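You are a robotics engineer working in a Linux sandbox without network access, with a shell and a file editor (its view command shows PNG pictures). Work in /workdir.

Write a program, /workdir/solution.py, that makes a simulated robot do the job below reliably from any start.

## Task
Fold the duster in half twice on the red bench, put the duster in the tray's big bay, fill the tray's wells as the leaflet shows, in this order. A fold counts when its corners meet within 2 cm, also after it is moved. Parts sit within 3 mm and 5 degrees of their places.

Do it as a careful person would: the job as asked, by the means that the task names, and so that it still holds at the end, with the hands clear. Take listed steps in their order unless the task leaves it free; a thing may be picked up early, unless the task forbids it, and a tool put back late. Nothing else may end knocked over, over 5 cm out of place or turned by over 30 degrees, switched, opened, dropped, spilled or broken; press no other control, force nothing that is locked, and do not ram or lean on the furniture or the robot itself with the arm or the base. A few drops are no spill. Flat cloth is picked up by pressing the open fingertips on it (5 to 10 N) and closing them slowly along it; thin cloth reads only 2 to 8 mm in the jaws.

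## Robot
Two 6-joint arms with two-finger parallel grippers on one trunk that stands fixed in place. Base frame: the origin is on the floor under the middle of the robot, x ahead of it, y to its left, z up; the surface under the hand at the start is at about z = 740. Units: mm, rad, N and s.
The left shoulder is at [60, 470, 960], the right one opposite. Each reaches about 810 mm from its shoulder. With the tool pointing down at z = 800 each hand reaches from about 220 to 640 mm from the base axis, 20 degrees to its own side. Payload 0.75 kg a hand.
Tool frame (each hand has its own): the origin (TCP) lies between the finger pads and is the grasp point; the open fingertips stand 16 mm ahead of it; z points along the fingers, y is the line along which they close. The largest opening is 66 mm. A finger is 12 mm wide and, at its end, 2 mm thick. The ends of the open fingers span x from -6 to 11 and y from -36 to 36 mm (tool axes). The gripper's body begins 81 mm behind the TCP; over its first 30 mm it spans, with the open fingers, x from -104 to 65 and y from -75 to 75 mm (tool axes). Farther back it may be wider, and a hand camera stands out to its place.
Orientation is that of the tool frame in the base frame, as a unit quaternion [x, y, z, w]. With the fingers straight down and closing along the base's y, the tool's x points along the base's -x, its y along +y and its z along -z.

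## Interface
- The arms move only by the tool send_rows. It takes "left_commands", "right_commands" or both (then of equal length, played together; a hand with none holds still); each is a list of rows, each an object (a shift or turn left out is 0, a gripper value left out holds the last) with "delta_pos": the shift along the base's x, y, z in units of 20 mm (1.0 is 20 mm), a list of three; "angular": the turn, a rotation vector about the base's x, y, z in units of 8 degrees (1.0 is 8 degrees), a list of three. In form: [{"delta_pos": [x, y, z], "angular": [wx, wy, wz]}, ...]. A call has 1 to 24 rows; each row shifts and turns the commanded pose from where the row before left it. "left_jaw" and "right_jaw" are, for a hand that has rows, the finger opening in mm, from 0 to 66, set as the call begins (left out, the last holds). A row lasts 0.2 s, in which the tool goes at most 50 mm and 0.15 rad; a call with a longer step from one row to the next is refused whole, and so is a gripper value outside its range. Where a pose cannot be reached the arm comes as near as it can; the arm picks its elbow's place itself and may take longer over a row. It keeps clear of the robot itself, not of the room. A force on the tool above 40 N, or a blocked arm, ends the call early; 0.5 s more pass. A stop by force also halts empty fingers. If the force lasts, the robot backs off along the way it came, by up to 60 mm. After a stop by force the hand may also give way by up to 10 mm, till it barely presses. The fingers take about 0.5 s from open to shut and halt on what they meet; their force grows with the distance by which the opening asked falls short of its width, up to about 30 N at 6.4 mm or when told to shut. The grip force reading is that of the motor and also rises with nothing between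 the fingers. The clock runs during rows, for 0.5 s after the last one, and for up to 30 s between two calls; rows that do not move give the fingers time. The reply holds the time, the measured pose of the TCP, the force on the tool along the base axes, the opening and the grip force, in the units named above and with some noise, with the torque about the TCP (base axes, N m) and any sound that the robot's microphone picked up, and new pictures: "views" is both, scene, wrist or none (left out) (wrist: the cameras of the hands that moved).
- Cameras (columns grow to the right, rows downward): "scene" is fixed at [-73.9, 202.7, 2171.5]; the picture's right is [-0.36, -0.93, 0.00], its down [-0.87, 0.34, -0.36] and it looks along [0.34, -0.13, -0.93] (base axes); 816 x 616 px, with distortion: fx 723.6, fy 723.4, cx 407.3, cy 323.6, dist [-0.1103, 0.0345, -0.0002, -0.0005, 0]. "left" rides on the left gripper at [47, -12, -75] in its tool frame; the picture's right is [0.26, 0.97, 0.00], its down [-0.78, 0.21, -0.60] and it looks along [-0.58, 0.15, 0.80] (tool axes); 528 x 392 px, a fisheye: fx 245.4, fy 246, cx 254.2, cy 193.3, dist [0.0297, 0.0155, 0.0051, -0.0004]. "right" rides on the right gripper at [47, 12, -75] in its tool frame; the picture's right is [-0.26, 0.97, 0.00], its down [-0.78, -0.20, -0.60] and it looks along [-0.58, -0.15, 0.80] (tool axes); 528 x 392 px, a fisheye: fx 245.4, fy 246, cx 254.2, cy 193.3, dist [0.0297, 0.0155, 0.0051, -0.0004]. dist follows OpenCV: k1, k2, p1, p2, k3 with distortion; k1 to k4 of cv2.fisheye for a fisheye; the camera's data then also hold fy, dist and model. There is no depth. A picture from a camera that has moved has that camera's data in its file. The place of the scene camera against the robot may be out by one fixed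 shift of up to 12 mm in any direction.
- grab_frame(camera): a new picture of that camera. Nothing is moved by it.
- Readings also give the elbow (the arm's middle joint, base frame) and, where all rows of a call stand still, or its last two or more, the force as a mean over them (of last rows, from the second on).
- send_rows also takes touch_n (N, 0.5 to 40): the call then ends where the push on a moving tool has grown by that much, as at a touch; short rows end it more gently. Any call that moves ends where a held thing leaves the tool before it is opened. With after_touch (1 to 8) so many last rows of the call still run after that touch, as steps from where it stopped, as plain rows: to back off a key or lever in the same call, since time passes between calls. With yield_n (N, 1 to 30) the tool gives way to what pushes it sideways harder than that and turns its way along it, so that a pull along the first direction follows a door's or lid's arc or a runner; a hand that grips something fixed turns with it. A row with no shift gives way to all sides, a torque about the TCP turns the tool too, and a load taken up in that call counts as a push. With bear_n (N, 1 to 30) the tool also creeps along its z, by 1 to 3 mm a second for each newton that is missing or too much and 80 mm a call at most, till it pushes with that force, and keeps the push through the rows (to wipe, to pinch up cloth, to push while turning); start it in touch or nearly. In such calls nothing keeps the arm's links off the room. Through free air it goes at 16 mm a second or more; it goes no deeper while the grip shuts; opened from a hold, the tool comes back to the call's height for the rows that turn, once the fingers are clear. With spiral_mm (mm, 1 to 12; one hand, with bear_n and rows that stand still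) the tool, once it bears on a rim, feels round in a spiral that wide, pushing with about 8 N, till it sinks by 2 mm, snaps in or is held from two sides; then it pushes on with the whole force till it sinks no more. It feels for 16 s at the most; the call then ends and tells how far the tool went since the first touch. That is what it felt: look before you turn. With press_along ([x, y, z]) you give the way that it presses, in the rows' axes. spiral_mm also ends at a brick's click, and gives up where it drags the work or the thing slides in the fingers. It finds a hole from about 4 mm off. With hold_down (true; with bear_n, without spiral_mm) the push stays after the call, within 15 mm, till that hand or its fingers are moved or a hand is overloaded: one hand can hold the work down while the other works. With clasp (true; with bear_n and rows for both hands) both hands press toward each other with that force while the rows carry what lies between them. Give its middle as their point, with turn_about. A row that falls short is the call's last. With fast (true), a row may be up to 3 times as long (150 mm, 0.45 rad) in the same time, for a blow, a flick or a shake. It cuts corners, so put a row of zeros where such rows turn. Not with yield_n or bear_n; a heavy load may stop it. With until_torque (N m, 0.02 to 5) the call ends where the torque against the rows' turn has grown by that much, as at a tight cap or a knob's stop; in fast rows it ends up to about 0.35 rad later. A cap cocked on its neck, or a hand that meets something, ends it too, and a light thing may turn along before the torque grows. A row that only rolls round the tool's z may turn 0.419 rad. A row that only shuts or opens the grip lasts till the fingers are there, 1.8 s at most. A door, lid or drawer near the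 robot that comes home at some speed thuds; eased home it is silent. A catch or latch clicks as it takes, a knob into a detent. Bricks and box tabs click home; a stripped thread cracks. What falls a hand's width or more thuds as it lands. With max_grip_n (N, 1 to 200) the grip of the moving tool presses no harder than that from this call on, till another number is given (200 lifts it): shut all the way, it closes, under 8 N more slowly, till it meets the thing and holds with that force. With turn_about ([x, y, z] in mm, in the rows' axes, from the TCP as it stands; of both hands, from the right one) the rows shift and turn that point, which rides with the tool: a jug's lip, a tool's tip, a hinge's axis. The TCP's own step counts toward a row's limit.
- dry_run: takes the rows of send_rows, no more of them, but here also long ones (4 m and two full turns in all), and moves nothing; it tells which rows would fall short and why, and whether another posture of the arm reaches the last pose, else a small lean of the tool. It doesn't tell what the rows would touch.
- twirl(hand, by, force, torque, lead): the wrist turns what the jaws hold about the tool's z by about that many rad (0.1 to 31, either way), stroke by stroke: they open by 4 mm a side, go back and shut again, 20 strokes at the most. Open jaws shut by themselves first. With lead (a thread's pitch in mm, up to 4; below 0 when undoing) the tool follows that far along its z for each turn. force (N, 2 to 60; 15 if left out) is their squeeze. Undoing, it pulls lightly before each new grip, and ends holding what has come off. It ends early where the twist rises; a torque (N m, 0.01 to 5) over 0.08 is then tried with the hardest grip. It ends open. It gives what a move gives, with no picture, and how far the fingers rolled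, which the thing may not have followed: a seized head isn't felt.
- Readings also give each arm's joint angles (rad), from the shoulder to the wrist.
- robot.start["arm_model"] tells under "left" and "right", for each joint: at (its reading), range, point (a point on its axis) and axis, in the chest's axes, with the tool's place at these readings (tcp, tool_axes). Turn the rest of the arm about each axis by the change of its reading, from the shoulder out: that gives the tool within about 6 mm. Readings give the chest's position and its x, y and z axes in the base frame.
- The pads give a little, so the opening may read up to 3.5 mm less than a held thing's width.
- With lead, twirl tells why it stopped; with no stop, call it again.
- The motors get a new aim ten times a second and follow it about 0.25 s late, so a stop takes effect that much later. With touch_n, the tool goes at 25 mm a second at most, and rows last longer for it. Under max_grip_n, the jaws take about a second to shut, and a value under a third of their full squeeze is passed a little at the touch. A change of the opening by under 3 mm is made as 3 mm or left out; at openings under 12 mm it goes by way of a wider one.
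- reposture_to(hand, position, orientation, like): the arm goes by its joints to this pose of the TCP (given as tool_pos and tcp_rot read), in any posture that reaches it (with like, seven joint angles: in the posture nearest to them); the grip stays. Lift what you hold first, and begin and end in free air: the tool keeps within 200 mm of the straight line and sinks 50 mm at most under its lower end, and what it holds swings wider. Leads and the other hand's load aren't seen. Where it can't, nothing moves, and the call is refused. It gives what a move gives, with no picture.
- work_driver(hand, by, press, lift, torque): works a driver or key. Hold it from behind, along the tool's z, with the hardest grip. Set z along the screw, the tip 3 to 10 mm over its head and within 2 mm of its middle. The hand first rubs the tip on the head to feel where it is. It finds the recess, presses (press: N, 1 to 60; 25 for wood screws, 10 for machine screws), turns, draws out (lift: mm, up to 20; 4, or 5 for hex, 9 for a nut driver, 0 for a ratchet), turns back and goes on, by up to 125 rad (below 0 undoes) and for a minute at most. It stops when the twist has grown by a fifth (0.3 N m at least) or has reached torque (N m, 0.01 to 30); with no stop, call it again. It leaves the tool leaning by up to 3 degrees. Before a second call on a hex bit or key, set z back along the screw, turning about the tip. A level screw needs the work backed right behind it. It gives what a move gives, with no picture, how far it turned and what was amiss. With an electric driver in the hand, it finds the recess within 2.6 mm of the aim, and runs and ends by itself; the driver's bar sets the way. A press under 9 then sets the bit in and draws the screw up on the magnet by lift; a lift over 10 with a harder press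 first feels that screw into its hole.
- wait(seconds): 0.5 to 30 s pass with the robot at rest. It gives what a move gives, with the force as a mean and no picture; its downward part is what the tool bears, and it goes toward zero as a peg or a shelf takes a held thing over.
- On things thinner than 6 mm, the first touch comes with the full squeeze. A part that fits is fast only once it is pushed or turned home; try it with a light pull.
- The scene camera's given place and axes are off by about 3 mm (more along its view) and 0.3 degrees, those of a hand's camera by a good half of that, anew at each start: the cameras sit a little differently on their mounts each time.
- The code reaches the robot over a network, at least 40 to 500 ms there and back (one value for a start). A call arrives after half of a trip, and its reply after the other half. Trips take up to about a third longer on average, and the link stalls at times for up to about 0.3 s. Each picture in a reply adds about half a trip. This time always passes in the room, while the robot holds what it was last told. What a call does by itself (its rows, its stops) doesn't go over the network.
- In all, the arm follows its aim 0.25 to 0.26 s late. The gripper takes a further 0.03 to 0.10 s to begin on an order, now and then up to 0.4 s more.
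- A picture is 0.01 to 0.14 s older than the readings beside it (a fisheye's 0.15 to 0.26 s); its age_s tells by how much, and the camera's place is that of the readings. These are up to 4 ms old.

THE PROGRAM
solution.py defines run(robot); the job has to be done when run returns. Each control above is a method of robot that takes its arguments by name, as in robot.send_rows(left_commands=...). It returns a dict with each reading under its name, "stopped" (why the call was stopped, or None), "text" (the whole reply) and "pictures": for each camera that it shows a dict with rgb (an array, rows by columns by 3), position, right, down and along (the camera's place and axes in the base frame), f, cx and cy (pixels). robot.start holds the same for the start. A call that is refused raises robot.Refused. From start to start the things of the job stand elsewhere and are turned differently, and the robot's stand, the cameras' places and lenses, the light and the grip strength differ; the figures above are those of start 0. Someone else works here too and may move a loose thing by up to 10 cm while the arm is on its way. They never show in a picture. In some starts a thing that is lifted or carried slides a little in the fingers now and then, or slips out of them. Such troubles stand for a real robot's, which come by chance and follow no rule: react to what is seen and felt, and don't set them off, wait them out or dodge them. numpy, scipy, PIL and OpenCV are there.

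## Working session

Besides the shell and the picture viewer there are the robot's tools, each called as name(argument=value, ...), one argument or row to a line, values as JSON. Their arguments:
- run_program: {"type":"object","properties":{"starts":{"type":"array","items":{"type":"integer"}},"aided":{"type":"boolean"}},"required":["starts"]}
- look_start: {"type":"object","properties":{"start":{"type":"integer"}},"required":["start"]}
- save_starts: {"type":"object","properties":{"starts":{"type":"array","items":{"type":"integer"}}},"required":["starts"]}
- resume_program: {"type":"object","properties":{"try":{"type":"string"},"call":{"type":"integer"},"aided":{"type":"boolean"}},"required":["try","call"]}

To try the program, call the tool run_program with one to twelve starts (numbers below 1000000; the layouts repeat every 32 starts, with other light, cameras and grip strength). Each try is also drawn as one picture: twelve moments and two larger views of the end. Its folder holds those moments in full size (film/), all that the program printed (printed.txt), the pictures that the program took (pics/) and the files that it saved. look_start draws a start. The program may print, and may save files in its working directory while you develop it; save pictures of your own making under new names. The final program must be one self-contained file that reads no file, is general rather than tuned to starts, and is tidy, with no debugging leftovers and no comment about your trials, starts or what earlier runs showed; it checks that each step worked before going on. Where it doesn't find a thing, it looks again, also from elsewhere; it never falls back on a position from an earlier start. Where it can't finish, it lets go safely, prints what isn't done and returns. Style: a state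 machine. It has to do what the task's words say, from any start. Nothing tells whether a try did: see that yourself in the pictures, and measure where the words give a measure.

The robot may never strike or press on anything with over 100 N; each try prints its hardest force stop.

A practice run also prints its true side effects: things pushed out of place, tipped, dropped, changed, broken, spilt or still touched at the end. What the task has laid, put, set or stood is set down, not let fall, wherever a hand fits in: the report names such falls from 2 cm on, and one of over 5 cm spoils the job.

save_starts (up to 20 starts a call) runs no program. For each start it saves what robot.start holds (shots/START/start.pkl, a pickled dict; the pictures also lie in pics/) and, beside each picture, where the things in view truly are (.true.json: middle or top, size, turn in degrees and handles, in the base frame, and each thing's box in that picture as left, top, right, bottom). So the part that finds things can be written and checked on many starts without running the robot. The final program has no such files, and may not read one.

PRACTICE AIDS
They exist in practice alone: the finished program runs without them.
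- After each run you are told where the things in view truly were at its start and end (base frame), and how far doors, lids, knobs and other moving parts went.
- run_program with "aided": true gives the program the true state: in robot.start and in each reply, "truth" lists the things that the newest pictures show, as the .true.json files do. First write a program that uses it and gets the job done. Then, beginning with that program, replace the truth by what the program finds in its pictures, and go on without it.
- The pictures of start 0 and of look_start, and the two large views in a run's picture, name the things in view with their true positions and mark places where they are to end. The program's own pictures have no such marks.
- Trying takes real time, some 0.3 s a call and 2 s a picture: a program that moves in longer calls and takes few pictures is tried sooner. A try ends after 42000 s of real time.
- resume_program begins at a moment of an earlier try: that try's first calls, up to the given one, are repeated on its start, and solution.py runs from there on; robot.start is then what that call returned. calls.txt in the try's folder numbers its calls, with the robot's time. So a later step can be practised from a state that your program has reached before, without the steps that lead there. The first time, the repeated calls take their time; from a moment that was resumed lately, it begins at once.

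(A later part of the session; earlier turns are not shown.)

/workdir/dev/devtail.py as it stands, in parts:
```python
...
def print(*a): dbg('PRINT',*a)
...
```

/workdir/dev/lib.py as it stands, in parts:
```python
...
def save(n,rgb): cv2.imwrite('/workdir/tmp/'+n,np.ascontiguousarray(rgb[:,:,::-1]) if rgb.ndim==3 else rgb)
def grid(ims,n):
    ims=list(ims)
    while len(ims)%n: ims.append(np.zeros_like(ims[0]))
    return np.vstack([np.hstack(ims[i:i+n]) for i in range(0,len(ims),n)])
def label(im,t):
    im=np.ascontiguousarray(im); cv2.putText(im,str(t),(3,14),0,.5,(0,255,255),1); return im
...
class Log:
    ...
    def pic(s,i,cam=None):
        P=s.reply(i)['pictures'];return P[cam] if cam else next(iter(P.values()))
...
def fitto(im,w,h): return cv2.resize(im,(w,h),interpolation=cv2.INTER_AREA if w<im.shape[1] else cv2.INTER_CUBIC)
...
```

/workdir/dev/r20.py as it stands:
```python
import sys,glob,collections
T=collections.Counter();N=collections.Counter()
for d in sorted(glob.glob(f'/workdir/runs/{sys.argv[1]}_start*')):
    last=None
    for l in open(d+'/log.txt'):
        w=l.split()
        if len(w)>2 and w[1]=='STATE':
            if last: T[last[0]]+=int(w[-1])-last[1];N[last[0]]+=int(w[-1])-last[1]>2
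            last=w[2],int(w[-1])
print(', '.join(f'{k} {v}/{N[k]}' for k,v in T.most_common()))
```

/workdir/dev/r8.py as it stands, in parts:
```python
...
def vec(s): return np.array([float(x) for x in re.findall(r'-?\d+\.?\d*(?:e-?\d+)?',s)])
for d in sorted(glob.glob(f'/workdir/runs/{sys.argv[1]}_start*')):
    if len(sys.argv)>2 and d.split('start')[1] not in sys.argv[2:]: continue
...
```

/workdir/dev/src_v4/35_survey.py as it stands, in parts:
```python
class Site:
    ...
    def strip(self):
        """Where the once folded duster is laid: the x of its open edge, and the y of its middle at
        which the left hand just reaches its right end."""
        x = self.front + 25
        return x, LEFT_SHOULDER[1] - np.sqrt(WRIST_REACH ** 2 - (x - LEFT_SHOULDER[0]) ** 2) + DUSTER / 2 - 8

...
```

```bash
cd /workdir/dev; python3 r20.py 059; cat r23.py; python3 r23.py 058 059; for s in 179 181 182 185; do echo == $s; grep -E "STATE (shake|spread)|PRINT|first grip|nearest corner|drawn further|\] see" /workdir/runs/059_start$s/log.txt | cut -c1-130 | grep -v "STATE spread" | head -42; done
```

```text
shake_out 6824/77, fold_once 1957/40, fold_again 1638/31, spread 1538/46, read_duster 1498/161, clear_lane 1037/42, smooth 988/25, survey 697/12, ready_hem 566/43, check_packet 478/23, check_strip 457/37, stow 424/10, find_parts 40/2, check_bay 39/4, uncover 34/1
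import glob,re,sys,json,numpy as np,collections
R=[]
num=lambda s:[float(x) for x in re.findall(r'-?\d+\.?\d*',s)]
for n in sys.argv[1:]:
 for d in sorted(glob.glob(f'/workdir/runs/{n}_start*')):
    on=0;k=0
    for l in open(d+'/log.txt'):
        t=re.sub(r'\s+',' ',l[l.index(']')+1:]).strip() if l[0]=='[' else ''
        if t.startswith('fine'): front=num(t)[0]-350
        if t.startswith('see'):
            see=num(t)[:3]
            if on: r['out']=see[0];on=0
        if t.startswith('TRUTH [['): C=np.array(num(t)[:12]).reshape(4,3)
        if t.startswith('STATE shake'):
            on=1;k+=1;r=dict(id=d[-3:]+':'+l[1:l.index(']')],k=k,kind='first' if k==1 else 'packet' if see[2]<200 and .25<see[0]<.32 else 'open' if see[0]>.6 else 'half' if see[0]>.3 else 'heap',c=[],err='',out=0,top=see[2]<251);R.append(r)
        if not on: continue
        if t.startswith('first'): r['gap']=num(t)[-1]
        if t.startswith('nearest'):
            p=np.array(num(t)[:3]);dd=np.linalg.norm(C-p,axis=1);o=np.argsort(dd);r['c'].append((o[0],dd[o[0]],dd[o[1]],p[0]-max(front,270)+30))
        if t.startswith('PRINT shake'): r['err']='get' if 'get at' in t else 'hold' if 'hold' in t else 'x'
if __name__=='__main__':
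 T=collections.defaultdict(list)
 for r in R:
    c=r['c']
    if not c: why='0'+r['err']
    elif c[0][1]>25: why='1notcorner'
    elif c[0][2]<45: why='1two'
    elif len(c)<2: why='1'+r['err']
    elif c[1][1]>25: why='2notcorner'
    elif c[1][2]<45: why='2two'
    elif (c[0][0]-c[1][0])%2==0: why='2diag'
    else: why='ok'+r['err']
    T[r['kind']+(' top' if r.get('gap')!=40 else ''),why].append(('%.2f'%r['out'])[1:]+'!'*bool(r['err']))
 for k in sorted(T): print(*k,*T[k])
first 0hold .27!
first 0x .31! .27!
first 1get .23!
first 1notcorner .42!
first 1two .98
first ok .87 .77 .63 .68 .97 .73 .94 .65 .89 .87 .88 .78 .73 .95 .70 .90
first top 1get .25!
first top ok .85
half 0x .37!
half 1get .21!
half 1hold .26!
half 1notcorner .58 .46
half 1two .71
half 1x .22!
half 2notcorner .30 .73
half 2two .85
half ok .83 .95 .91 .93 .73 .87 .89 .79 .73
half okget .26!
half top 0 .00
half top 0x .18!
half top 1get .16!
half top 1hold .33!
half top 1notcorner .39 .80
half top 2notcorner .75
half top ok .86 .93
heap 0hold .25!
heap 1hold .20!
heap 1notcorner .40 .15! .35
heap 1two .24!
heap 2two .83 .88
heap ok .94 .92
heap top 0 .00 .00
heap top 0hold .23! .16! .24!
heap top 0x .16! .15!
heap top 1get .20! .21! .17! .24! .21! .19! .16!
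heap top 1hold .18! .28! .20!
heap top 1notcorner .36 .27 .32! .20! .14! .15! .15! .24!
heap top 1two .95 .96 .92 .18 .19! .20!
heap top 2notcorner .67 .38! .79
heap top ok .70 .92 .76 .93 .83 .97 .76 .23
open 0x .00! .72!
open 1notcorner .32 .50! .70 .54!
open 2notcorner .00 .81 .72
open ok .96 .86 .71 .78 .88 .79 .86
open okget .34!
packet top 0hold .28! .27! .00! .26! .26! .27!
packet top 1get .18!
packet top 1notcorner .34! .27!
packet top 1two .00 .16! .37 .72
packet top 2notcorner .52 .43! .27! .44!
packet top 2two .38
packet top ok .83 .84 .78 .91 .80 .78 .93 .99 .85 .65 .94
packet top okhold .47!
== 179
[44] see 0.28 [151.5 316.4] [(569, -291, 13), (579, 0, 103), (519, 27, 95), (503, 4, 106), (498, -26, 158), (447, -105, 133)]
[158] see 0.28 [151.5 320.2] [(588, -292, 11), (580, -2, 113), (521, 27, 103), (503, 3, 109), (497, -26, 151), (449, -106, 131)]
[158] STATE shake_out None call 158 t 211
[158] first grip right [563.6 -79.  742. ] 40
[172] nearest corner [360.1 -78.7 742. ] 93.62
[172] PRINT shake_out: the left hand can't get at the duster's corner
[184] see 0.23 [121.8 246.9] [(312, -7, 121), (496, -23, 120), (549, 59, 97), (453, 97, 121), (308, 73, 109)]
[184] STATE shake_out None call 184 t 280
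[184] first grip right [381.7  47.3 742. ] 36
[197] nearest corner [412.6 -85.  742. ] 55.19
[197] PRINT shake_out: the left hand can't get at the duster's corner
[209] see 0.17 [130.2 176. ] [(361, -7, 122), (385, -18, 118), (425, -28, 110), (539, 25, 110), (370, 88, 90)]
[209] STATE shake_out None call 209 t 343
[209] first grip right [394.6  12.3 742. ] 42
[222] nearest corner [348.5  33.9 742. ] 122.10
[231] PRINT shake_out: the right hand does not hold the duster
[243] see 0.28 [167.4 244.2] [(557, 46, 55), (290, 18, 98)]
[243] STATE shake_out None call 243 t 425
[243] first grip right [333.2 -37.2 742. ] 40
[256] nearest corner [337.5  54.1 742. ] 89.64
[273] nearest corner [355.2  21.1 742. ] 125.85
[291] see 0.83 [308.8 312.1] [(356, -133, 98), (602, -104, 129), (639, 184, 88)]
[311] see 0.86 [275.6 322.9] [(353, -80, 104), (612, -77, 103), (614, 223, 87), (349, 232, 104)]
[314] PRINT ready_hem: the hands have no room to smooth the duster
[325] see 0.86 [275.3 323.7] [(354, -80, 105), (612, -78, 100), (614, 222, 91), (386, 241, 139), (350, 231, 105)]
[328] PRINT ready_hem: the hands have no room to smooth the duster
[339] see 0.86 [275.7 323. ] [(352, -79, 104), (612, -78, 101), (615, 222, 89), (387, 240, 155), (352, 236, 102)]
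[360] see 0.87 [278.  318.2] [(340, -106, 96), (612, -110, 84), (613, 205, 90), (347, 199, 110)]
[382] see 0.87 [279.1 317.5] [(340, -109, 90), (610, -109, 87), (615, 205, 92), (343, 203, 99)]
[416] see 0.52 [158.  343.3] [(324, -76, 102), (477, -72, 102), (447, 256, 97), (327, 257, 104)]
[419] PRINT spread: the duster is not where it was
[430] see 0.52 [158.7 343. ] [(322, -73, 116), (473, -73, 103), (445, 256, 104), (322, 255, 121)]
[433] PRINT spread: the duster is not where it was
[444] see 0.52 [158.3 341.7] [(324, -76, 102), (475, -72, 102), (446, 256, 118)]
[447] PRINT spread: the duster is not where it was
[458] see 0.52 [158.4 343.4] [(324, -77, 105), (474, -72, 105), (454, 245, 90), (329, 258, 110)]
[458] STATE shake_out None call 458 t 878
[458] first grip right [399.1 -68.5 742. ] 40
[473] drawn further 3.45 True
[475] nearest corner [320.6 -18.5 742. ] 87.04
[492] nearest corner [392.7  23.  742. ] 124.98
[510] see 0.91 [309.6 314.3] [(299, -104, 99), (605, -100, 96), (599, 178, 93), (330, 203, 90)]
== 181
[44] see 0.24 [127.8 269.8] [(718, -196, 66), (628, 58, 105), (574, 33, 64)]
[118] see 0.24 [127.7 270.5] [(715, -199, 77), (628, 58, 108), (574, 33, 63)]
[118] STATE shake_out None call 118 t 166
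[118] first grip right [ 647.7 -166.   742. ] 40
[131] nearest corner [391.7 -38.8 742. ] 54.55
[148] nearest corner [351.1 -11.7 742. ] 100.29
[166] see 0.88 [302.8 313.3] [(329, -133, 83), (628, -105, 108), (617, 188, 38), (339, 180, 101)]
[192] see 0.88 [303.2 313.1] [(330, -133, 82), (628, -103, 107), (615, 190, 39), (338, 180, 100)]
[225] see 0.51 [158.9 322.1] [(333, -78, 90), (484, -67, 98), (451, 254, 94), (304, 235, 87)]
[273] see 0.25 [156.3 161.1] [(340, -40, 97), (493, -18, 89), (468, 131, 96), (316, 109, 90)]
[293] see 0.26 [161.3 164.9] [(334, -39, 96), (492, -17, 102), (467, 134, 86), (315, 119, 83)]
[296] STATE shake_out None call 296 t 515
[296] first grip right [353.4  47.5 742. ] 30
[309] nearest corner [464.7 -49.5 742. ] 158.81
[309] PRINT shake_out: the left hand can't get at the duster's corner
[321] see 0.16 [105.5 194.3] [(366, 16, 86), (519, -26, 107), (568, 21, 119)]
[321] STATE shake_out None call 321 t 578
[321] first grip right [414.7  80.9 742. ] 36
[334] nearest corner [459.8  30.7 742. ] 86.19
[341] PRINT shake_out: the left hand does not hold the duster
[353] see 0.20 [129.2 225.3] [(336, 16, 31), (545, -33, 108), (530, 85, 119)]
[353] STATE shake_out None call 353 t 648
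[353] first grip right [421.7   2.5 742. ] 42
[366] nearest corner [471.1  -1.3 742. ] 80.31
[366] PRINT shake_out: the left hand can't get at the duster's corner
[378] see 0.24 [162.9 211.6] [(383, -2, 88), (481, -45, 53), (567, -20, 156), (589, 12, 126), (425, 134, 90)]
[378] STATE shake_out None call 378 t 715
[378] first grip right [453.6  22.5 742. ] 40
[385] PRINT shake_out: the right hand does not hold the duster
[393] see 0.25 [169.  220.4] [(370, 3, 93), (495, -70, 31), (422, 137, 93), (366, 75, 116)]
[393] STATE shake_out None call 393 t 743
[393] first grip right [441.7  39.3 742. ] 30
[406] nearest corner [462.2 -42.7 742. ] 84.27
[406] PRINT shake_out: the left hand can't get at the duster's corner
[418] see 0.20 [122.5 220.7] [(359, 29, 135), (386, -32, 89), (513, -39, 103), (582, 16, 101), (371, 81, 104)]
[418] STATE shake_out None call 418 t 806
[418] first grip right [411.7  79.6 742. ] 36
[431] nearest corner [417.5   8.7 742. ] 112.44
[448] nearest corner [352.   39.9 742. ] 81.18
[467] see 0.96 [310.  315.4] [(349, -117, 99), (651, -90, 79), (628, 209, 61), (322, 194, 90)]
[501] see 0.48 [160.2 318. ] [(342, -100, 85), (484, -90, 85), (459, 223, 89), (309, 204, 107)]
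[518] PRINT fold_again: the left hand does not hold the duster
== 182
[44] see 0.27 [154.6 289. ] [(615, -55, 64), (477, 204, 46), (469, 165, 170), (460, 141, 129), (430, 96, 99)]
[44] STATE shake_out None call 44 t 91
[44] first grip right [542.8 -40.8 742. ] 40
[52] PRINT shake_out: the duster could not be lifted
[59] see 0.27 [154.  285.3] [(589, -59, 104), (545, 175, 121), (481, 208, 33), (460, 142, 122), (418, 79, 100)]
[59] STATE shake_out None call 59 t 131
[59] first grip right [496.6  66.9 742. ] 36
[72] nearest corner [430.7 -19.2 742. ] 91.38
[89] nearest corner [345.1 -12.7 742. ] 97.25
[107] see 0.92 [315.7 316.2] [(321, -137, 86), (632, -93, 97), (603, 178, 57), (314, 176, 98)]
[140] see 0.51 [162.4 322.2] [(331, -87, 82), (480, -81, 103), (460, 240, 92), (309, 225, 87)]
[175] see 0.25 [162.2 164.9] [(282, -34, 84), (442, -55, 91), (463, 88, 97), (309, 113, 95)]
[194] see 0.25 [161.  163.9] [(436, 9, 99), (498, 153, 109), (364, 209, 98), (292, 81, 89)]
[228] see 0.19 [139.3 198.7] [(607, -347, 68), (622, -152, 118), (577, -144, 139), (503, -197, 120)]
[228] STATE shake_out None call 228 t 565
[228] first grip right [ 561.3 -246.1  754. ] 30
[241] nearest corner [495.  -26.1 742. ] 66.41
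[241] PRINT shake_out: the left hand can't get at the duster's corner
[253] see 0.21 [145.7 185.5] [(496, -50, 115), (527, -15, 149), (553, 21, 102), (446, 116, 115), (346, -29, 49)]
[253] STATE shake_out None call 253 t 640
[253] first grip right [420.2  12.8 742. ] 36
[266] nearest corner [662.6 -79.7 742. ] 86.24
[266] PRINT shake_out: the left hand can't get at the duster's corner
[278] see 0.14 [116.3 163. ] [(446, 92, 93), (459, -12, 85), (487, -44, 96), (551, -38, 87), (574, 37, 129), (493, 123, 117)]
[278] STATE shake_out None call 278 t 709
[278] first grip right [511.9  47.2 742. ] 42
[292] nearest corner [636.2 -99.  742. ] 98.06
[292] PRINT shake_out: the left hand can't get at the duster's corner
[304] see 0.15 [128.7 155.1] [(448, 25, 117), (506, -49, 102), (560, -62, 47), (566, 94, 121), (463, 93, 115)]
[304] STATE shake_out None call 304 t 781
[304] first grip right [565.5  20.5 742. ] 40
[318] nearest corner [579.8 -70.4 742. ] 53.37
[318] PRINT shake_out: the left hand can't get at the duster's corner
[330] see 0.15 [126.3 164.2] [(426, -35, 98), (551, -40, 93), (480, 96, 110)]
[330] STATE shake_out None call 330 t 857
[330] first grip right [434.4  34.5 742. ] 30
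[337] PRINT shake_out: the duster could not be lifted
[344] see 0.15 [128.  161.4] [(553, -42, 80), (484, 98, 106)]
[344] STATE shake_out None call 344 t 894
[344] first grip right [472.2 -45.1 742. ] 36
[352] PRINT shake_out: the right hand does not hold the duster
[360] see 0.16 [130.4 172.7] [(557, -58, 79), (485, 99, 91)]
== 185
[44] see 0.29 [148.2 302.6] [(638, -179, 92), (465, 75, 79), (460, 50, 118)]
[120] see 0.29 [148.3 303.7] [(640, -176, 92), (466, 77, 86), (459, 49, 123)]
[120] STATE shake_out None call 120 t 194
[120] first grip right [ 568.5 -181.6  742. ] 40
[133] nearest corner [303.5 -25.3 742. ] 88.14
[150] nearest corner [321.7  78.2 742. ] 95.54
[168] see 0.73 [278.9 325. ] [(319, -90, 92), (626, -105, 79), (660, 160, 55), (339, 120, 106)]
[190] see 0.85 [279.9 317.4] [(357, -130, 90), (613, -112, 91), (619, 196, 95), (349, 181, 102)]
[224] see 0.51 [158.8 327.5] [(340, -81, 100), (493, -66, 99), (443, 256, 81), (319, 237, 143), (295, 216, 121)]
[255] see 0.26 [161.6 163. ] [(315, -34, 99), (477, -21, 92), (454, 131, 105), (302, 107, 113)]
[273] see 0.26 [163.7 164.1] [(312, -33, 95), (472, -26, 95), (457, 130, 97)]
[276] STATE shake_out None call 276 t 550
[276] first grip right [387.8  -7.8 742. ] 30
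[289] nearest corner [428.  -86.4 742. ] 70.03
[289] PRINT shake_out: the left hand can't get at the duster's corner
[301] see 0.18 [127.5 192.3] [(352, -25, 105), (545, 26, 113), (497, 80, 104), (421, 81, 126), (353, 47, 68)]
[301] STATE shake_out None call 301 t 618
[301] first grip right [426.    6.4 742. ] 36
[314] nearest corner [462.6  40.  742. ] 56.44
[332] nearest corner [373.6 -25.2 742. ] 92.78
[350] see 0.76 [282.  309.6] [(339, -108, 93), (601, -99, 108), (626, 182, 42), (376, 200, 92)]
[383] see 0.51 [159.7 327. ] [(315, -63, 91), (468, -58, 98), (449, 264, 79), (316, 259, 114)]
[416] see 0.25 [159.1 162.9] [(293, -56, 91), (452, -46, 88), (444, 96, 113), (405, 110, 120), (291, 96, 101)]
[434] see 0.26 [160.5 170.3] [(292, -59, 92), (447, -54, 94), (425, 112, 108), (288, 108, 87)]
[437] STATE shake_out None call 437 t 921
[437] first grip right [310.4  31.1 742. ] 30
[451] drawn further 34.95 True
[453] nearest corner [329.6 -46.9 742. ] 91.64
[470] nearest corner [442.1 152.9 742. ] 137.66
[470] PRINT shake_out: the right hand can't get at the duster's corner
[480] see 0.27 [114.  355.4] [(509, -116, 92), (539, -112, 94), (549, 240, 31), (454, 200, 121), (433, 147, 138)]
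[480] STATE shake_out None call 480 t 1027
[480] first grip left [498.7 176.5 742. ] 36
[493] nearest corner [460.9  13.2 742. ] 90.40
[509] nearest corner [436.1 -46.7 742. ] 106.17
[509] PRINT shake_out: the left hand can't get at the duster's corner
[521] see 0.24 [135.1 228.1] [(369, -56, 112), (428, -62, 142), (574, 47, 94), (476, 100, 111), (433, 88, 103), (330, 48, 84)]
[521] STATE shake_out None call 521 t 1139
[521] first grip right [383.5 -13.1 742. ] 42
[534] nearest corner [409.  -30.7 742. ] 79.41
[551] nearest corner [507.6 -37.2 742. ] 164.14
[569] see 0.23 [154.8 236.6] [(516, -83, 71), (661, -15, 50), (606, 137, 60)]
```

```bash
cd /workdir/dev; cat v19.py; cat show.sh; ./show.sh 59 181 296 345 | cut -c1-200; python3 v19.py 59 181:296:410
```

```text
# v19.py run start:from:to ... : all pictures in a range
import sys
from lib import *
ims=[]
for a in sys.argv[2:]:
    st,i,j=a.split(':');l=Log(sys.argv[1],st)
    for k in range(int(i),int(j)+1):
        for c in l.L[k][2]['pictures']:
            if c!='scene': ims.append(label(np.uint8(np.clip(fitto(l.pic(k,c)['rgb'],316,235)*1.2,0,255)),f'{st}:{k} {c[0]}'))
save('a.png',grid(ims,5))
#!/bin/bash
# show.sh run start from to [exclude]
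awk -F'[][]' -v a=$3 -v b=$4 '$2>=a && $2<=b' /workdir/runs/$1_start$2/log.txt | grep -v " off \[\|  tray \[\|${5:-zzzz}" | sed 's/ filler stick//; s/  */ /g; s/ call .*//' | cut -c1-${W:-130}awk: fatal: cannot open file `/workdir/runs/59_start181/log.txt' for reading: No such file or directory
Traceback (most recent call last):
  File "/workdir/dev/v19.py", line 9, in <module>
    if c!='scene': ims.append(label(np.uint8(np.clip(fitto(l.pic(k,c)['rgb'],316,235)*1.2,0,255)),f'{st}:{k} {c[0]}'))
                                                           ~~~~~^^^^^
  File "/workdir/dev/lib.py", line 59, in pic
    P=s.reply(i)['pictures'];return P[cam] if cam else next(iter(P.values()))
      ~~~~~~~^^^
  File "/workdir/dev/lib.py", line 53, in reply
    r=dict(s.L[i][2]);r['pictures']={k:{**p,'rgb':cv2.imdecode(s.raw(p['rgb']),1)} for k,p in r['pictures'].items()};return r
                                                               ~~~~~^^^^^^^^^^
  File "/workdir/dev/lib.py", line 56, in raw
    if k//40 not in s.ch: s.ch[k//40]=pickle.load(open(s.dir+'/pics%d.pkl'%(k//40),'rb'))
                                                  ~~~~^^^^^^^^^^^^^^^^^^^^^^^^^^^^^^^^^^
FileNotFoundError: [Errno 2] No such file or directory: '/workdir/runs/059_start181/pics3.pkl'
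```

View /workdir/tmp/a.png

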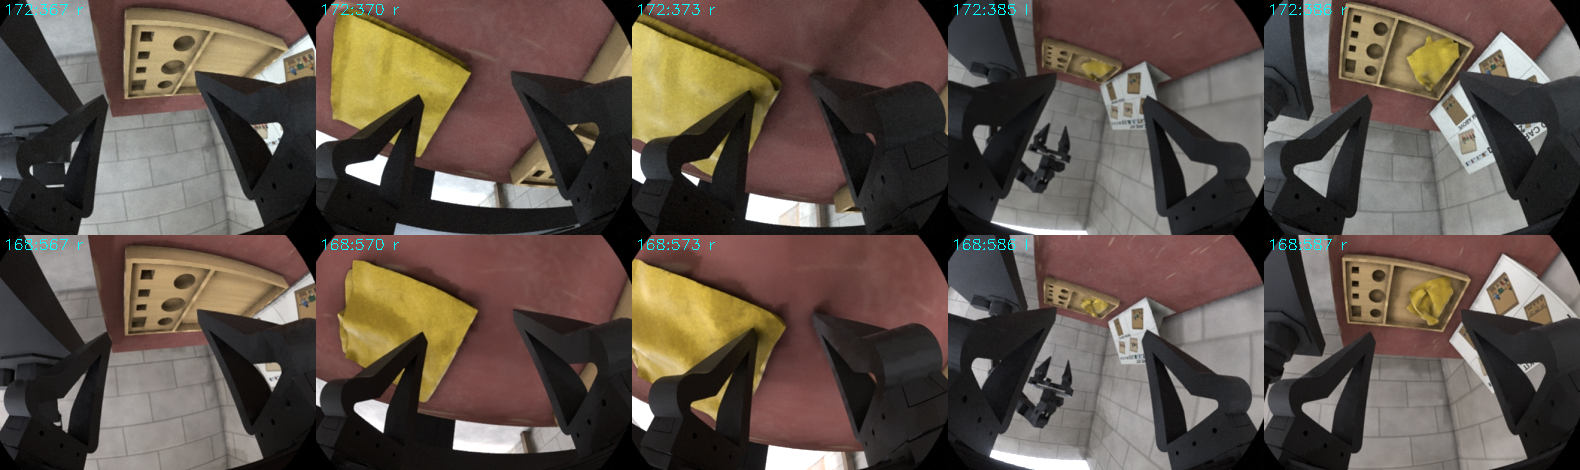

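```bash
cd /workdir/runs; for d in 059_*; do echo $d $(cd $d; ls -s --block-size=M *.pkl | tr '\n' ' ' | sed 's/.pkl//g'); done; du -sh /workdir /workdir/runs /workdir/tmp /workdir/shots; df -h /workdir | tail -1; du -sm /workdir/runs/* | sed 's/_start.*//' | awk '{s[$2]+=$1} END{for(k in s) print k,s[k]}' | sed 's/.*runs.//' | sort | tr '\n' ';'
```

```text
059_start178 5M log 11M pics0 12M pics1 11M pics2 12M pics3 12M pics4 12M pics5 12M pics6 11M pics7
059_start179 4M log 12M pics0 13M pics1 13M pics4 13M pics6 3M pics7
059_start180 3M log 12M pics0 13M pics1 12M pics2 13M pics4 7M pics5
059_start181 4M log 12M pics0 12M pics1 13M pics2 12M pics4 13M pics5 12M pics6 6M pics7
059_start182 3M log 12M pics0 11M pics1 13M pics3 12M pics4 7M pics5
059_start183 4M log 12M pics0 13M pics3 13M pics4 9M pics6
059_start184 3M log 13M pics0 13M pics1 13M pics2 11M pics4
059_start185 3M log 13M pics0 13M pics1 13M pics3 6M pics5
059_start186 4M log 11M pics0 13M pics1 12M pics2 13M pics3 13M pics4 10M pics5
059_start187 3M log 13M pics0 13M pics1 13M pics2 13M pics4 13M pics5 5M pics6
059_start188 4M log 11M pics0 12M pics1 12M pics2 11M pics3 13M pics4 12M pics5 4M pics6
059_start189 4M log 12M pics0 12M pics1 13M pics2 12M pics4 13M pics5 3M pics6
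8.9G	/workdir
/dev/vda        252G   11G   71G  13% /
004 1;005 10;006 6;007 15;008 59;009 59;010 67;011 2;012 8;013 55;014 119;015 7;016 4;017 9;018 183;019 11;020 9;021 9;022 8;023 8;024 13;025 5;026 10;027 5;028 5;029 16;030 6;031 17;032 16;033 4;034 17;035 8;036 16;037 5;038 13;039 10;040 48;041 6;042 10;043 10;044 10;045 11;046 13;047 10;048 57;049 8;050 894;051 1079;052 822;053 482;054 734;055 1106;056 691;057 604;058 778;059 793;
```

```bash
cd /workdir/runs; rm -f 05[0-4]_*/pics*.pkl 018_*/pics*.pkl 014_*/pics*.pkl; du -sh /workdir; cd ../dev; python3 v19.py 59 179:158:243 186:283:330
```

```text
5.2G	/workdirTraceback (most recent call last):
  File "/workdir/dev/v19.py", line 9, in <module>
    if c!='scene': ims.append(label(np.uint8(np.clip(fitto(l.pic(k,c)['rgb'],316,235)*1.2,0,255)),f'{st}:{k} {c[0]}'))
                                                           ~~~~~^^^^^
  File "/workdir/dev/lib.py", line 59, in pic
    P=s.reply(i)['pictures'];return P[cam] if cam else next(iter(P.values()))
      ~~~~~~~^^^
  File "/workdir/dev/lib.py", line 53, in reply
    r=dict(s.L[i][2]);r['pictures']={k:{**p,'rgb':cv2.imdecode(s.raw(p['rgb']),1)} for k,p in r['pictures'].items()};return r
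                                                               ~~~~~^^^^^^^^^^
  File "/workdir/dev/lib.py", line 56, in raw
    if k//40 not in s.ch: s.ch[k//40]=pickle.load(open(s.dir+'/pics%d.pkl'%(k//40),'rb'))
                                                  ~~~~^^^^^^^^^^^^^^^^^^^^^^^^^^^^^^^^^^
FileNotFoundError: [Errno 2] No such file or directory: '/workdir/runs/059_start179/pics2.pkl'
```

View /workdir/tmp/a.png

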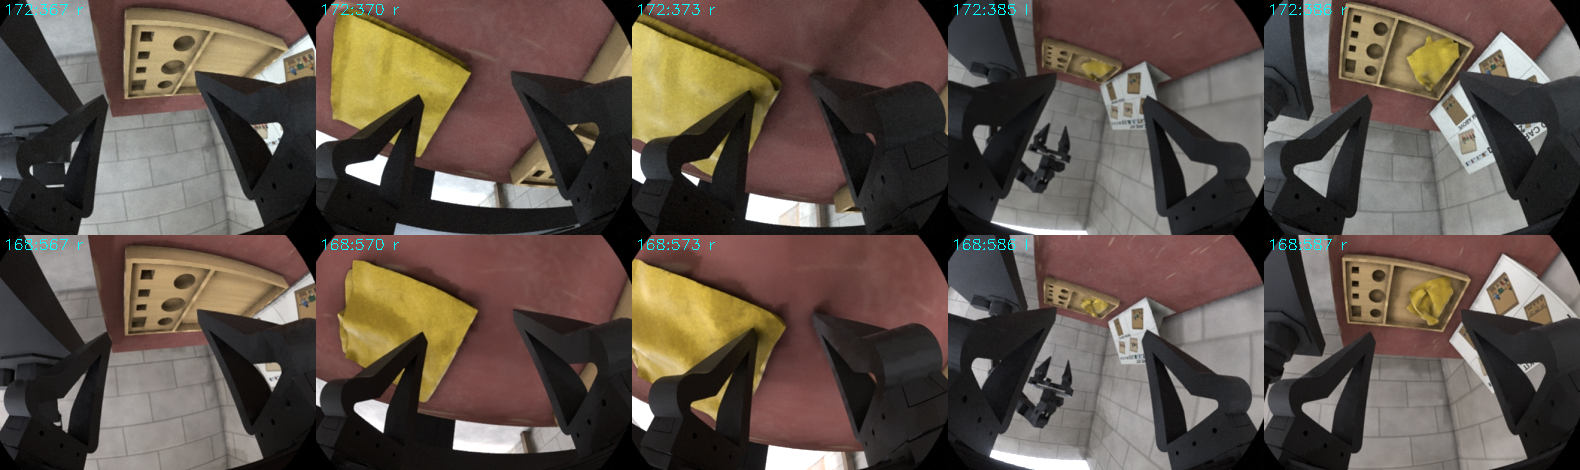

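```bash
cd /workdir/dev; cat > v20.py <<'E'
# failing nearest-corner moments
import sys,re,glob
from lib import *
ims=[]
num=lambda s:[float(x) for x in re.findall(r'-?\d+\.?\d*',s)]
for d in sorted(glob.glob(f'/workdir/runs/{sys.argv[1]}_start*')):
    st=d.split('start')[-1];L=Log(sys.argv[1],st);n=0;gap=None
    for l in open(d+'/log.txt'):
        if l[0]!='[': continue
        i=int(l[1:l.index(']')]);t=l[l.index(']')+1:].strip()
        if t.startswith('first grip'): n=0;fg=t;gap=None
        if t.startswith('pinched') and gap is None: gap=num(t)[0]
        if t.startswith('see'): see=num(t)[:3]
        if t.startswith('TRUTH  [['): C=np.array(num(t)[:12]).reshape(4,3)
        if t.startswith('nearest'):
            n+=1;k=i;p=num(t)
            if n==1: first=(st,i,see,num(fg)[-1],gap,np.round(p[:2]),C.astype(int).tolist())
        if t.startswith('PRINT shake') and 'get at' in t and n==1:
            print(*first)
            try: ims.append(label(np.uint8(np.clip(fitto(L.pic(k-1)['rgb'],396,294)*1.2,0,255)),f'{st}:{k}'))
            except FileNotFoundError: pass
save('a.png',grid(ims[:12],4));print(len(ims))
E
python3 v20.py 059
```

```text
179 172 [0.28, 151.5, 320.2] 40.0 1.5 [360. -79.] [[554, 4, 765], [390, 8, 752], [355, -79, 742], [479, -53, 775]]
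179 197 [0.23, 121.8, 246.9] 36.0 2.0 [413. -85.] [[408, -83, 741], [512, -3, 744], [558, 27, 787], [497, 13, 741]]
181 309 [0.26, 161.3, 164.9] 30.0 1.9 [465. -50.] [[464, -38, 741], [658, -23, 832], [581, 18, 841], [496, -30, 746]]
181 366 [0.2, 129.2, 225.3] 42.0 3.6 [471.  -1.] [[467, 3, 741], [586, -22, 816], [509, -44, 880], [650, 48, 742]]
181 406 [0.25, 169.0, 220.4] 30.0 2.4 [462. -43.] [[589, -97, 861], [583, -45, 818], [512, 48, 741], [475, 22, 749]]
182 241 [0.19, 139.3, 198.7] 30.0 2.6 [495. -26.] [[526, -4, 786], [493, -28, 748], [561, 12, 798], [564, 7, 792]]
182 266 [0.21, 145.7, 185.5] 36.0 2.6 [663. -80.] [[560, -61, 868], [549, -93, 864], [578, -12, 913], [577, -31, 882]]
182 292 [0.14, 116.3, 163.0] 42.0 3.6 [636. -99.] [[609, -88, 830], [570, -109, 821], [571, -48, 913], [579, -45, 878]]
182 318 [0.15, 128.7, 155.1] 40.0 3.0 [580. -70.] [[585, -67, 900], [609, -82, 886], [587, -40, 907], [573, -50, 906]]
182 374 [0.16, 130.4, 172.7] 42.0 3.6 [580. -29.] [[659, -41, 798], [649, -86, 850], [602, -16, 892], [619, -25, 906]]
184 337 [0.24, 159.2, 225.4] 36.0 2.3 [474.  -2.] [[600, -25, 877], [468, -11, 761], [653, -39, 908], [621, -27, 888]]
185 289 [0.26, 163.7, 164.1] 30.0 1.6 [428. -86.] [[464, 6, 741], [559, 4, 773], [538, -35, 741], [425, -71, 748]]
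185 617 [0.2, 135.4, 201.5] 30.0 3.4 [470.   7.] [[547, -46, 756], [546, -74, 742], [464, 11, 751], [591, -2, 747]]
188 540 [0.18, 104.2, 281.0] 36.0 1.9 [424. 139.] [[418, 139, 746], [571, 131, 826], [547, 134, 839], [439, 149, 751]]
188 565 [0.19, 104.9, 251.1] 42.0 1.9 [525. -30.] [[520, -24, 743], [529, -27, 741], [551, -61, 741], [551, -65, 747]]
189 397 [0.34, 123.7, 379.6] 42.0 4.7 [585.  47.] [[583, 43, 741], [597, -89, 849], [544, -99, 759], [574, 0, 823]]
7
```

View /workdir/tmp/a.png

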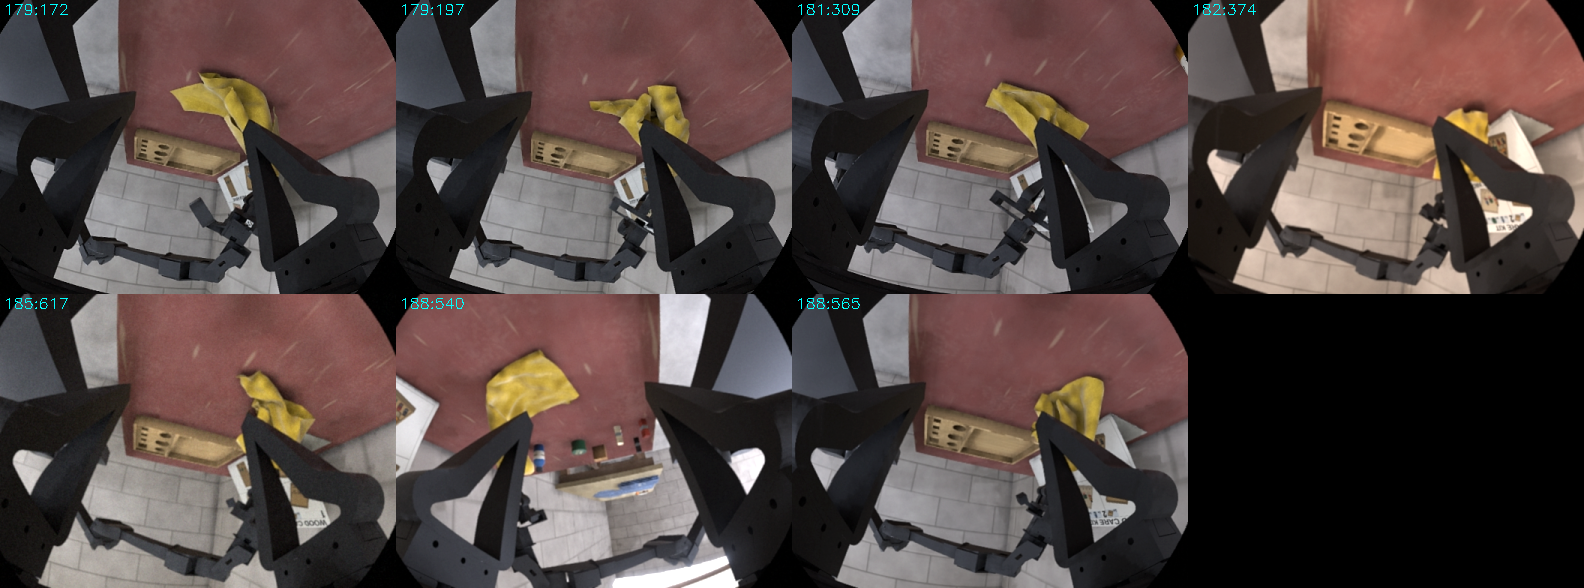

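```bash
cd /workdir/dev; cat src/20_arm.py src/27_room.py
```

```text
# ---------------------------------------------------------------- arms

UPPER_ARM = np.array([60.0, 0.0, 300.0])
FOREARM = 300.0
HAND_LENGTH = 199.7
JOINT_FRICTION = np.array([2.2, 14.0, 6.5, 1.0, 3.0, 3.0]) * 1e-3   # as lag behind the aim
JOINT_SOFTNESS = np.array([0, 3.27, 0.87, 3.33, 5.73, 0]) * 1e-6      # per N mm
HAND_WEIGHT, ELBOW_WEIGHT = 15.0, 3.67


class Arm:
    """Kinematics of one arm, its readings, and the error between read and true poses.

    The error holds six joint offsets, a shift and turn of the shoulder, and a shift and
    turn of the camera on its mount (mm and degrees).
    """

    def __init__(self, name, start):
        model = start["arm_model"][name]
        self.name = name
        self.side = 1 if name == "left" else -1
        self.shoulder = np.round(start["chest position"]) + model["point"][1]
        self.signs = np.array([-self.side, 1, 1, -self.side, 1, -self.side])
        self.low, self.high = np.delete(model["range"], 2, axis=0).T
        self.error = np.zeros(18)
        self.lag = np.zeros(6)
        self.held = None
        self.gain = camera_gain(start["pictures"][name])
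        self.read(start)
        self.resync()
        view = View(start["pictures"][name])
        p, axes = self.read_pose
        self.mount = (view.position - p) @ axes, axes.T @ view.axes

    def read(self, reply):
        self.read_pose = (np.array(reply[self.name + "_tool_pos"], float),
                          Rotation.from_quat(reply[self.name + "_tcp_rot"]).as_matrix())
        self.joints = np.delete(reply[self.name + "_joint angles"], 2) * self.signs
        self.gap = reply[self.name + "_finger_gap"]
        self.force = np.array(reply.get(self.name + "_mean force", reply[self.name + "_ft_force"]))
        self.p, self.axes = self.true_pose(*self.read_pose, self.joints)

    def resync(self):
        """Take the pose that the arm has come to rest in as the one it aims at."""
        self.p, self.axes = self.true_pose(*self.read_pose, self.joints)
        self.aim = self.p, self.axes
        self.aim_joints = self.solve(*self.read_pose)
        self.command = self.offset(*self.read_pose, self.aim_joints,
                                   self.sag(self.aim_joints) + self.lag)

    def chain(self, q):
        """Elbow, wrist, TCP and the axes of the forearm's end and of the tool."""
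        axes = rot_z(q[0]) @ rot_y(q[1])
        elbow = self.shoulder + axes @ UPPER_ARM
        fore = axes @ rot_y(q[2]) @ rot_z(q[3])
        wrist = elbow + fore[:, 2] * FOREARM
        tool = fore @ rot_y(q[4]) @ rot_z(q[5])
        return elbow, wrist, wrist + tool[:, 2] * HAND_LENGTH, fore, tool

    def solve(self, p, axes):
        """Joint angles for a read pose; the elbow is straight where it is too far."""
        wrist = p - axes[:, 2] * HAND_LENGTH - self.shoulder
        upper, crook = norm(UPPER_ARM), np.arctan2(UPPER_ARM[0], UPPER_ARM[2])
        cosine = (wrist @ wrist - upper ** 2 - FOREARM ** 2) / (2 * upper * FOREARM)
        bend = np.arccos(np.clip(cosine, -1, 1))
        lift = (np.arctan2(norm(wrist[:2]), wrist[2])
                - np.arctan2(FOREARM * np.sin(bend), upper + FOREARM * np.cos(bend)))
        rest = (rot_z(heading(wrist)) @ rot_y(lift + bend)).T @ axes
        return np.array([heading(wrist), lift - crook, bend + crook, heading(rest[:, 2]),
                         np.arccos(np.clip(rest[2, 2], -1, 1)), np.arctan2(rest[2, 1], -rest[2, 0])])

    def slack(self, p, axes):
        """The least angle by which a true pose keeps the joints off their ends, and the
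        elbow and the wrist from standing straight."""
        q = self.as_read(p, axes)[2]
        return min(*(q - self.low - 0.05), *(self.high - q - 0.05), (q[2] - 0.42) / 2,
                   q[4] - 0.2, 1.45 - abs(q[3]))

    def stretch(self, p, axes):
        return norm(p - axes[:, 2] * HAND_LENGTH - self.shoulder)

    def reaches(self, p, axes):
        return self.slack(p, axes) > 0.02

    def offset(self, p, axes, q, change):
        before, after = self.chain(q), self.chain(q + change)
        return p + after[2] - before[2], after[4] @ before[4].T @ axes

    def give(self, q, lever):
        """How far the joints yield to one newton that pushes the hand up, lever mm from the wrist."""
        elbow, wrist, _, fore, tool = self.chain(q)
        out, hand = along(q[0]), tool[:, 2] * lever
        moment = np.cross(hand, -UP) @ fore
        return -JOINT_SOFTNESS * [0, out @ (wrist + hand - self.shoulder), out @ (wrist + hand - elbow),
                                  moment[2], moment[1], 0]

    def sag(self, q):
        """How far the joints' aims must lead for the arm to hang at q."""
        lead = self.give(q, 100) * HAND_WEIGHT
        lead[1] -= JOINT_SOFTNESS[1] * ELBOW_WEIGHT * along(q[0]) @ (self.chain(q)[0] - self.shoulder)
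        return lead

    def true_pose(self, p, axes, q, error=None):
        error = self.error if error is None else error
        p, axes = self.offset(p, axes, q, error[:6] * DEG)
        base = turn(error[9:12] * DEG)
        return self.shoulder + error[6:9] + base @ (p - self.shoulder), base @ axes

    def as_read(self, p, axes):
        """The readings (place, axes, joints) at which the tool truly has this pose."""
        read_p, read_axes = p, axes
        for _ in range(3):
            got_p, got_axes = self.true_pose(read_p, read_axes, self.solve(read_p, read_axes))
            read_p, read_axes = read_p + p - got_p, read_axes @ got_axes.T @ axes
        read_axes = turn(turn_of(read_axes))
        return read_p, read_axes, self.solve(read_p, read_axes)

    def locate(self, view, error=None):
        """The view of this hand's camera from where it truly was."""
        error = self.error if error is None else error
        p, axes = self.true_pose(*view.reading, error)
        view = view.placed(p + axes @ (self.mount[0] + error[12:15]),
                           axes @ turn(error[15:] * DEG) @ self.mount[1])
        view.tool = p, axes
        return view

    def view(self, picture):
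        view = View(picture, self.gain)
        axes = view.axes @ self.mount[1].T
        view.reading = view.position - axes @ self.mount[0], axes, self.joints
        view.clear = finger_free(view.placed(*self.mount), self.gap)
        return self.locate(view)

    def bearing(self, p):
        return heading(p - self.shoulder)

    def eased(self, p, yaw, tilt=(0.0, 0.0, 0.0), most=60 * DEG, tip=0.0):
        """The pose with the point tip mm ahead of the TCP at p, leaning outward as little as
        it must beyond the given tilt; None where it is out of reach."""
        for lean in np.arange(0, most + 1e-6, 2.5 * DEG):
            axes = attitude(yaw, tilt + leaning(self.bearing(p), lean))
            if self.reaches(p - axes[:, 2] * tip, axes):
                return p - axes[:, 2] * tip, axes
        return None

    def gazing(self, p, target, below=22 * DEG):
        """A pose at p whose camera has the target this far off the fingers' direction."""
        sight = np.asarray(target, float) - p
        slope = np.arctan2(norm(sight[:2]) + 47, 75 - sight[2])
        poses = (self.eased(np.array(p, float), heading(sight),
                            leaning(heading(sight), (slope - below) * share))
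                 for share in (1, 0.8, 0.6, 0.4, 0))
        return next(filter(None, poses), None)

    @property
    def rest(self):
        return np.array([270.0, self.side * 490.0, 1010.0]), attitude(0)

    def spell(self, p, axes):
        """A pose as seven numbers that can be blended without passing the wrist's end."""
        bearing = self.bearing(p)
        return np.r_[p, bearing + wrap(yaw_of(axes) - bearing), tilt_of(axes)]

    def way(self, start, end, count):
        """Poses from start to end: straight, or by the joints where that would flip the wrist."""
        marks = np.linspace(self.spell(*start), self.spell(*end), count + 1)[1:]
        poses = [(mark[:3], attitude(mark[3], mark[4:])) for mark in marks]
        least = min(self.slack(*start), self.slack(*end), 0) - 0.06
        if all(self.slack(*pose) > least for pose in poses[::2]):
            return poses
        dbg("by joints", self.name, start[0], end[0])
        joints = np.linspace(self.as_read(*start)[2], self.as_read(*end)[2], count + 1)[1:]
        return [self.true_pose(*self.chain(q)[2::2], q) for q in joints]

    def row_to(self, p, axes):
        """The row that brings the tool to a true pose, allowing for sag and friction."""
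        read_p, read_axes, q = self.as_read(p, axes)
        self.lag = np.clip(self.lag + 12 * (q - self.aim_joints), -JOINT_FRICTION, JOINT_FRICTION)
        command = self.offset(read_p, read_axes, q, self.sag(q) + self.lag)
        row = np.r_[command[0] - self.command[0], turn_of(command[1] @ self.command[1].T)]
        self.aim, self.aim_joints, self.command = (p, axes), q, command
        return row


class Rig:
    """Moves the arms between true poses and takes pictures."""

    def __init__(self, robot):
        self.robot = robot
        self.left, self.right = (Arm(name, robot.start) for name in HANDS)
        self.arms = self.left, self.right
        self.scene_error = np.zeros(6)
        self.scene_gain = camera_gain(robot.start["pictures"]["scene"])
        self.halt = None

    def other(self, arm):
        return self.left if arm is self.right else self.right

    def take(self, reply):
        for arm in self.arms:
            arm.read(reply)
        short = [key for key in reply if "out of reach" in key]
        self.halt = reply["stopped"] or (short[0] if short else None)

    def send(self, rows, jaws=None, **options):
        """Play rows (arm -> array) in as many calls as it takes; False if they were cut short."""
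        for arm, gap in (jaws or {}).items():
            options[arm.name + "_jaw"] = float(np.clip(gap, 0, OPEN))
        count = len(next(iter(rows.values())))
        for part in np.array_split(np.arange(count), -(-count // 24)):
            for arm, table in rows.items():
                options[arm.name + "_commands"] = [
                    {"delta_pos": (row[:3] / 20).tolist(), "angular": (row[3:] / (8 * DEG)).tolist()}
                    for row in np.asarray(table, float)[part]]
            self.take(self.robot.send_rows(**options))
            if self.halt:
                for arm in rows:
                    arm.resync()
                return False
        return True

    def move(self, routes, speed=180.0, jaws=None, free=True, rest=1, **options):
        """Lead arms through their waypoints (arm -> list of true poses), keeping in step.

        After a free move the arm is taken to be where it was aimed, so that the next move
        makes up for what it missed. Without free, a miss stays on as a push.
        """
        rows = {arm: [] for arm in routes}
        for leg in zip(*routes.values()):
            spans = [arm.spell(*pose) - arm.spell(*arm.aim) for arm, pose in zip(routes, leg)]
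            count = int(np.ceil(max(max(norm(s[:3]) / (0.2 * speed), norm(s[3:]) / 0.125, 0.5)
                                    for s in spans)))
            for poses in zip(*[arm.way(arm.aim, pose, count) for arm, pose in zip(routes, leg)]):
                row = {arm: arm.row_to(*pose) for arm, pose in zip(routes, poses)}
                pieces = 1 + int(max(max(norm(r[:3]) / 49, norm(r[3:]) / 0.148) for r in row.values()))
                for arm in routes:
                    rows[arm] += [row[arm] / pieces] * pieces
        done = self.send({arm: table + [np.zeros(6)] * rest for arm, table in rows.items()},
                         jaws, **options)
        if free:
            for arm in routes:
                arm.resync()
        return done

    def settle(self, poses, within=1.5, tries=3):
        """Correct arms in free air (arm -> true pose) till they are there."""
        for _ in range(tries):
            off = {arm: [pose] for arm, pose in poses.items()
                   if norm(arm.p - pose[0]) > within
                   or norm(turn_of(pose[1] @ arm.axes.T)) > within * 0.7 * DEG}
            if not off:
                return
            self.move(off)

    def grip(self, jaws, rows=3, **options):
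        return self.send({arm: np.zeros((rows, 6)) for arm in jaws}, jaws, **options)

    def look(self, arm):
        return arm.view(self.robot.grab_frame(camera=arm.name)["pictures"][arm.name])

    def scene_view(self, picture):
        view = View(picture, self.scene_gain).nudged(self.scene_error)
        view.clear = arm_free(view, {arm: arm.joints for arm in self.arms})
        return view

    def overview(self):
        return self.scene_view(self.robot.grab_frame(camera="scene")["pictures"]["scene"])
# ---------------------------------------------------------------- room for the hands

@dataclass
class Block:
    """An upright obstacle: its place (x, y, yaw), its diameter or two sides, its top, and the
    middles and sizes of hollows in it."""
    place: tuple
    size: tuple
    top: float
    hollows: tuple = ()

    def distance(self, points):
        points = to_local(self.place, points)
        return np.max([outside_by(points, 0, 0, *self.size), points[..., 2] - self.top,
                       *(-outside_by(points, *hollow) for hollow in self.hollows)], axis=0)


SHOULDER_BEAM = Block((60, 0, 0), (244, 1200), 865)
TRAVEL_Z = BENCH_Z + 160


def lattice(*spans, step):
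    return box_corners(*(np.linspace(a, b, 2 + int((b - a) / step)) for a, b in spans))


# The hand behind the fingers in tool axes: rail, camera, two steps of a bracket, and wrist.
HAND_BOXES = np.array([((-35, 35), (-76, 76), (-110, -68)), ((35, 66), (-30, 30), (-110, -70)),
                       ((-104, -35), (-28, 28), (-111, -83)), ((-133, -35), (-28, 28), (-145, -111)),
                       ((-38, 38), (-38, 38), (-235, -110))])
FOREARM_RADIUS = 45.0
HAND_BODY = np.concatenate([lattice(*box, step=28) for box in HAND_BOXES])
FINGER_BODY = np.concatenate([(piece[:, None] + piece[None])[np.triu_indices(len(piece))] / 2
                              for piece in FINGER])


def hand_points(pose, gap):
    finger = FINGER_BODY + [0, gap / 2, 0]
    return pose[0] + np.r_[HAND_BODY, finger, finger * [1, -1, 1]] @ pose[1].T


def room(pose, gap, blocks):
    """How far the hand keeps from the blocks, and its body from the bench."""
    points = hand_points(pose, gap)
    return min(points[:len(HAND_BODY), 2].min() - BENCH_Z - 5,
               SHOULDER_BEAM.distance(points).min() - 12,
               *(block.distance(points).min() for block in blocks))


def apart(poses, gap):
    """The distance between the two hands and forearms in these poses (arm -> pose)."""
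    def forearm(arm):
        return arm.chain(arm.solve(*poses[arm]))[:2]

    distances = []
    for arm, other in itertools.permutations(poses):
        points = hand_points(poses[other], gap)
        own = (points - poses[arm][0]) @ poses[arm][1]
        beyond = np.maximum(HAND_BOXES[..., 0] - own[:, None], own[:, None] - HAND_BOXES[..., 1])
        distances += [(norm(np.maximum(beyond, 0)) + np.minimum(beyond.max(-1), 0)).min(),
                      segment_distance(points, *forearm(arm)).min() - FOREARM_RADIUS,
                      segment_distance(np.linspace(*forearm(other), 12), *forearm(arm)).min()
                      - 2 * FOREARM_RADIUS]
    return min(distances)


def pitched(p, yaw, pitch, tip=0.0):
    """The pose with level jaws, leaning along yaw, whose point tip mm ahead of the TCP is at p."""
    axes = attitude(yaw, leaning(yaw, pitch))
    return np.asarray(p, float) - axes[:, 2] * tip, axes


def shifted(pose, by):
    return pose[0] + by, pose[1]


def both_shifted(poses, by):
    return {arm: shifted(pose, by) for arm, pose in poses.items()}


def best_pose(arm, p, cost, gap, blocks, tip=0.0, margin=8.0, yaws=np.arange(-180, 180, 7.5) * DEG,
              also=lambda pose: True):
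    """The pose with level jaws at p of the least cost(yaw, pitch) that has reach and room."""
    choices = itertools.product(yaws, np.arange(-50, 51, 5) * DEG)
    for price, yaw, pitch in sorted((cost(*choice), *choice) for choice in choices):
        if price == np.inf:
            break
        pose = pitched(p, yaw, pitch, tip)
        if (arm.stretch(*pose) < 595 and room(pose, gap, blocks) > margin and arm.reaches(*pose)
                and also(pose)):
            return pose
    return None


def pair_poses(tips, yaws, before, blocks):
    """Poses of both hands with their fingertips at tips: as near to upright, to their yaws and
    to the poses before as reach and room allow."""
    arms = list(tips)
    yaws = {arm: arm.bearing(tips[arm]) + np.clip(wrap(yaws[arm] - arm.bearing(tips[arm])), -2.6, 2.6)
            for arm in arms}
    weights = np.tile([1.3, 1.3, 1.2], 2)
    last = np.concatenate([tilt_of(before[arm][1]) for arm in arms])
    away = np.concatenate([leaning(heading(along(arm.bearing(tips[arm])) + unit(tips[other] - tips[arm])), 0.7)
                           for arm, other in itertools.permutations(arms)])

    def poses(values):
        axes = {arm: attitude(yaws[arm] + swing, (x, y, 0))
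                for arm, (x, y, swing) in zip(arms, values.reshape(2, 3))}
        return {arm: (tips[arm] - axes[arm][:, 2] * TIP, axes[arm]) for arm in arms}

    def shortfalls(values):
        pair = poses(values)
        return np.maximum([26 - apart(pair, 22)] + [
            short for arm, pose in pair.items() for short in (
                11 - room(pose, 22, blocks), 12 - 150 * arm.slack(*pose), arm.stretch(*pose) - 588)], 0)

    for first in (last, away):
        values = least_squares(lambda v: np.r_[weights * v, 0.5 * (v - last), 0.4 * shortfalls(v)],
                               first + 0.01, diff_step=1e-4, xtol=3e-3, ftol=1e-3, max_nfev=30).x
        if shortfalls(values).max() < 7:
            return poses(values)
    raise Trouble("the hands have no room to hold the duster there")


def aloft(arm, pose, z=TRAVEL_Z):
    """The pose raised to at least this height, drawn in toward the shoulder if it has to be."""
    p = at_height(pose[0], max(pose[0][2], z))
    for back in range(0, 90, 10):
        if arm.slack(p - along(arm.bearing(p)) * back, pose[1]) > -0.02:
            return p - along(arm.bearing(p)) * back, pose[1]
    return p, pose[1]


def travel(rig, poses, jaws=None, speed=220.0, **options):
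    """Take hands to their poses (arm -> pose) over the top of what stands on the bench."""
    return rig.move({arm: [aloft(arm, arm.aim), aloft(arm, pose), pose]
                     for arm, pose in poses.items()}, speed, jaws, rest=2, **options)
```

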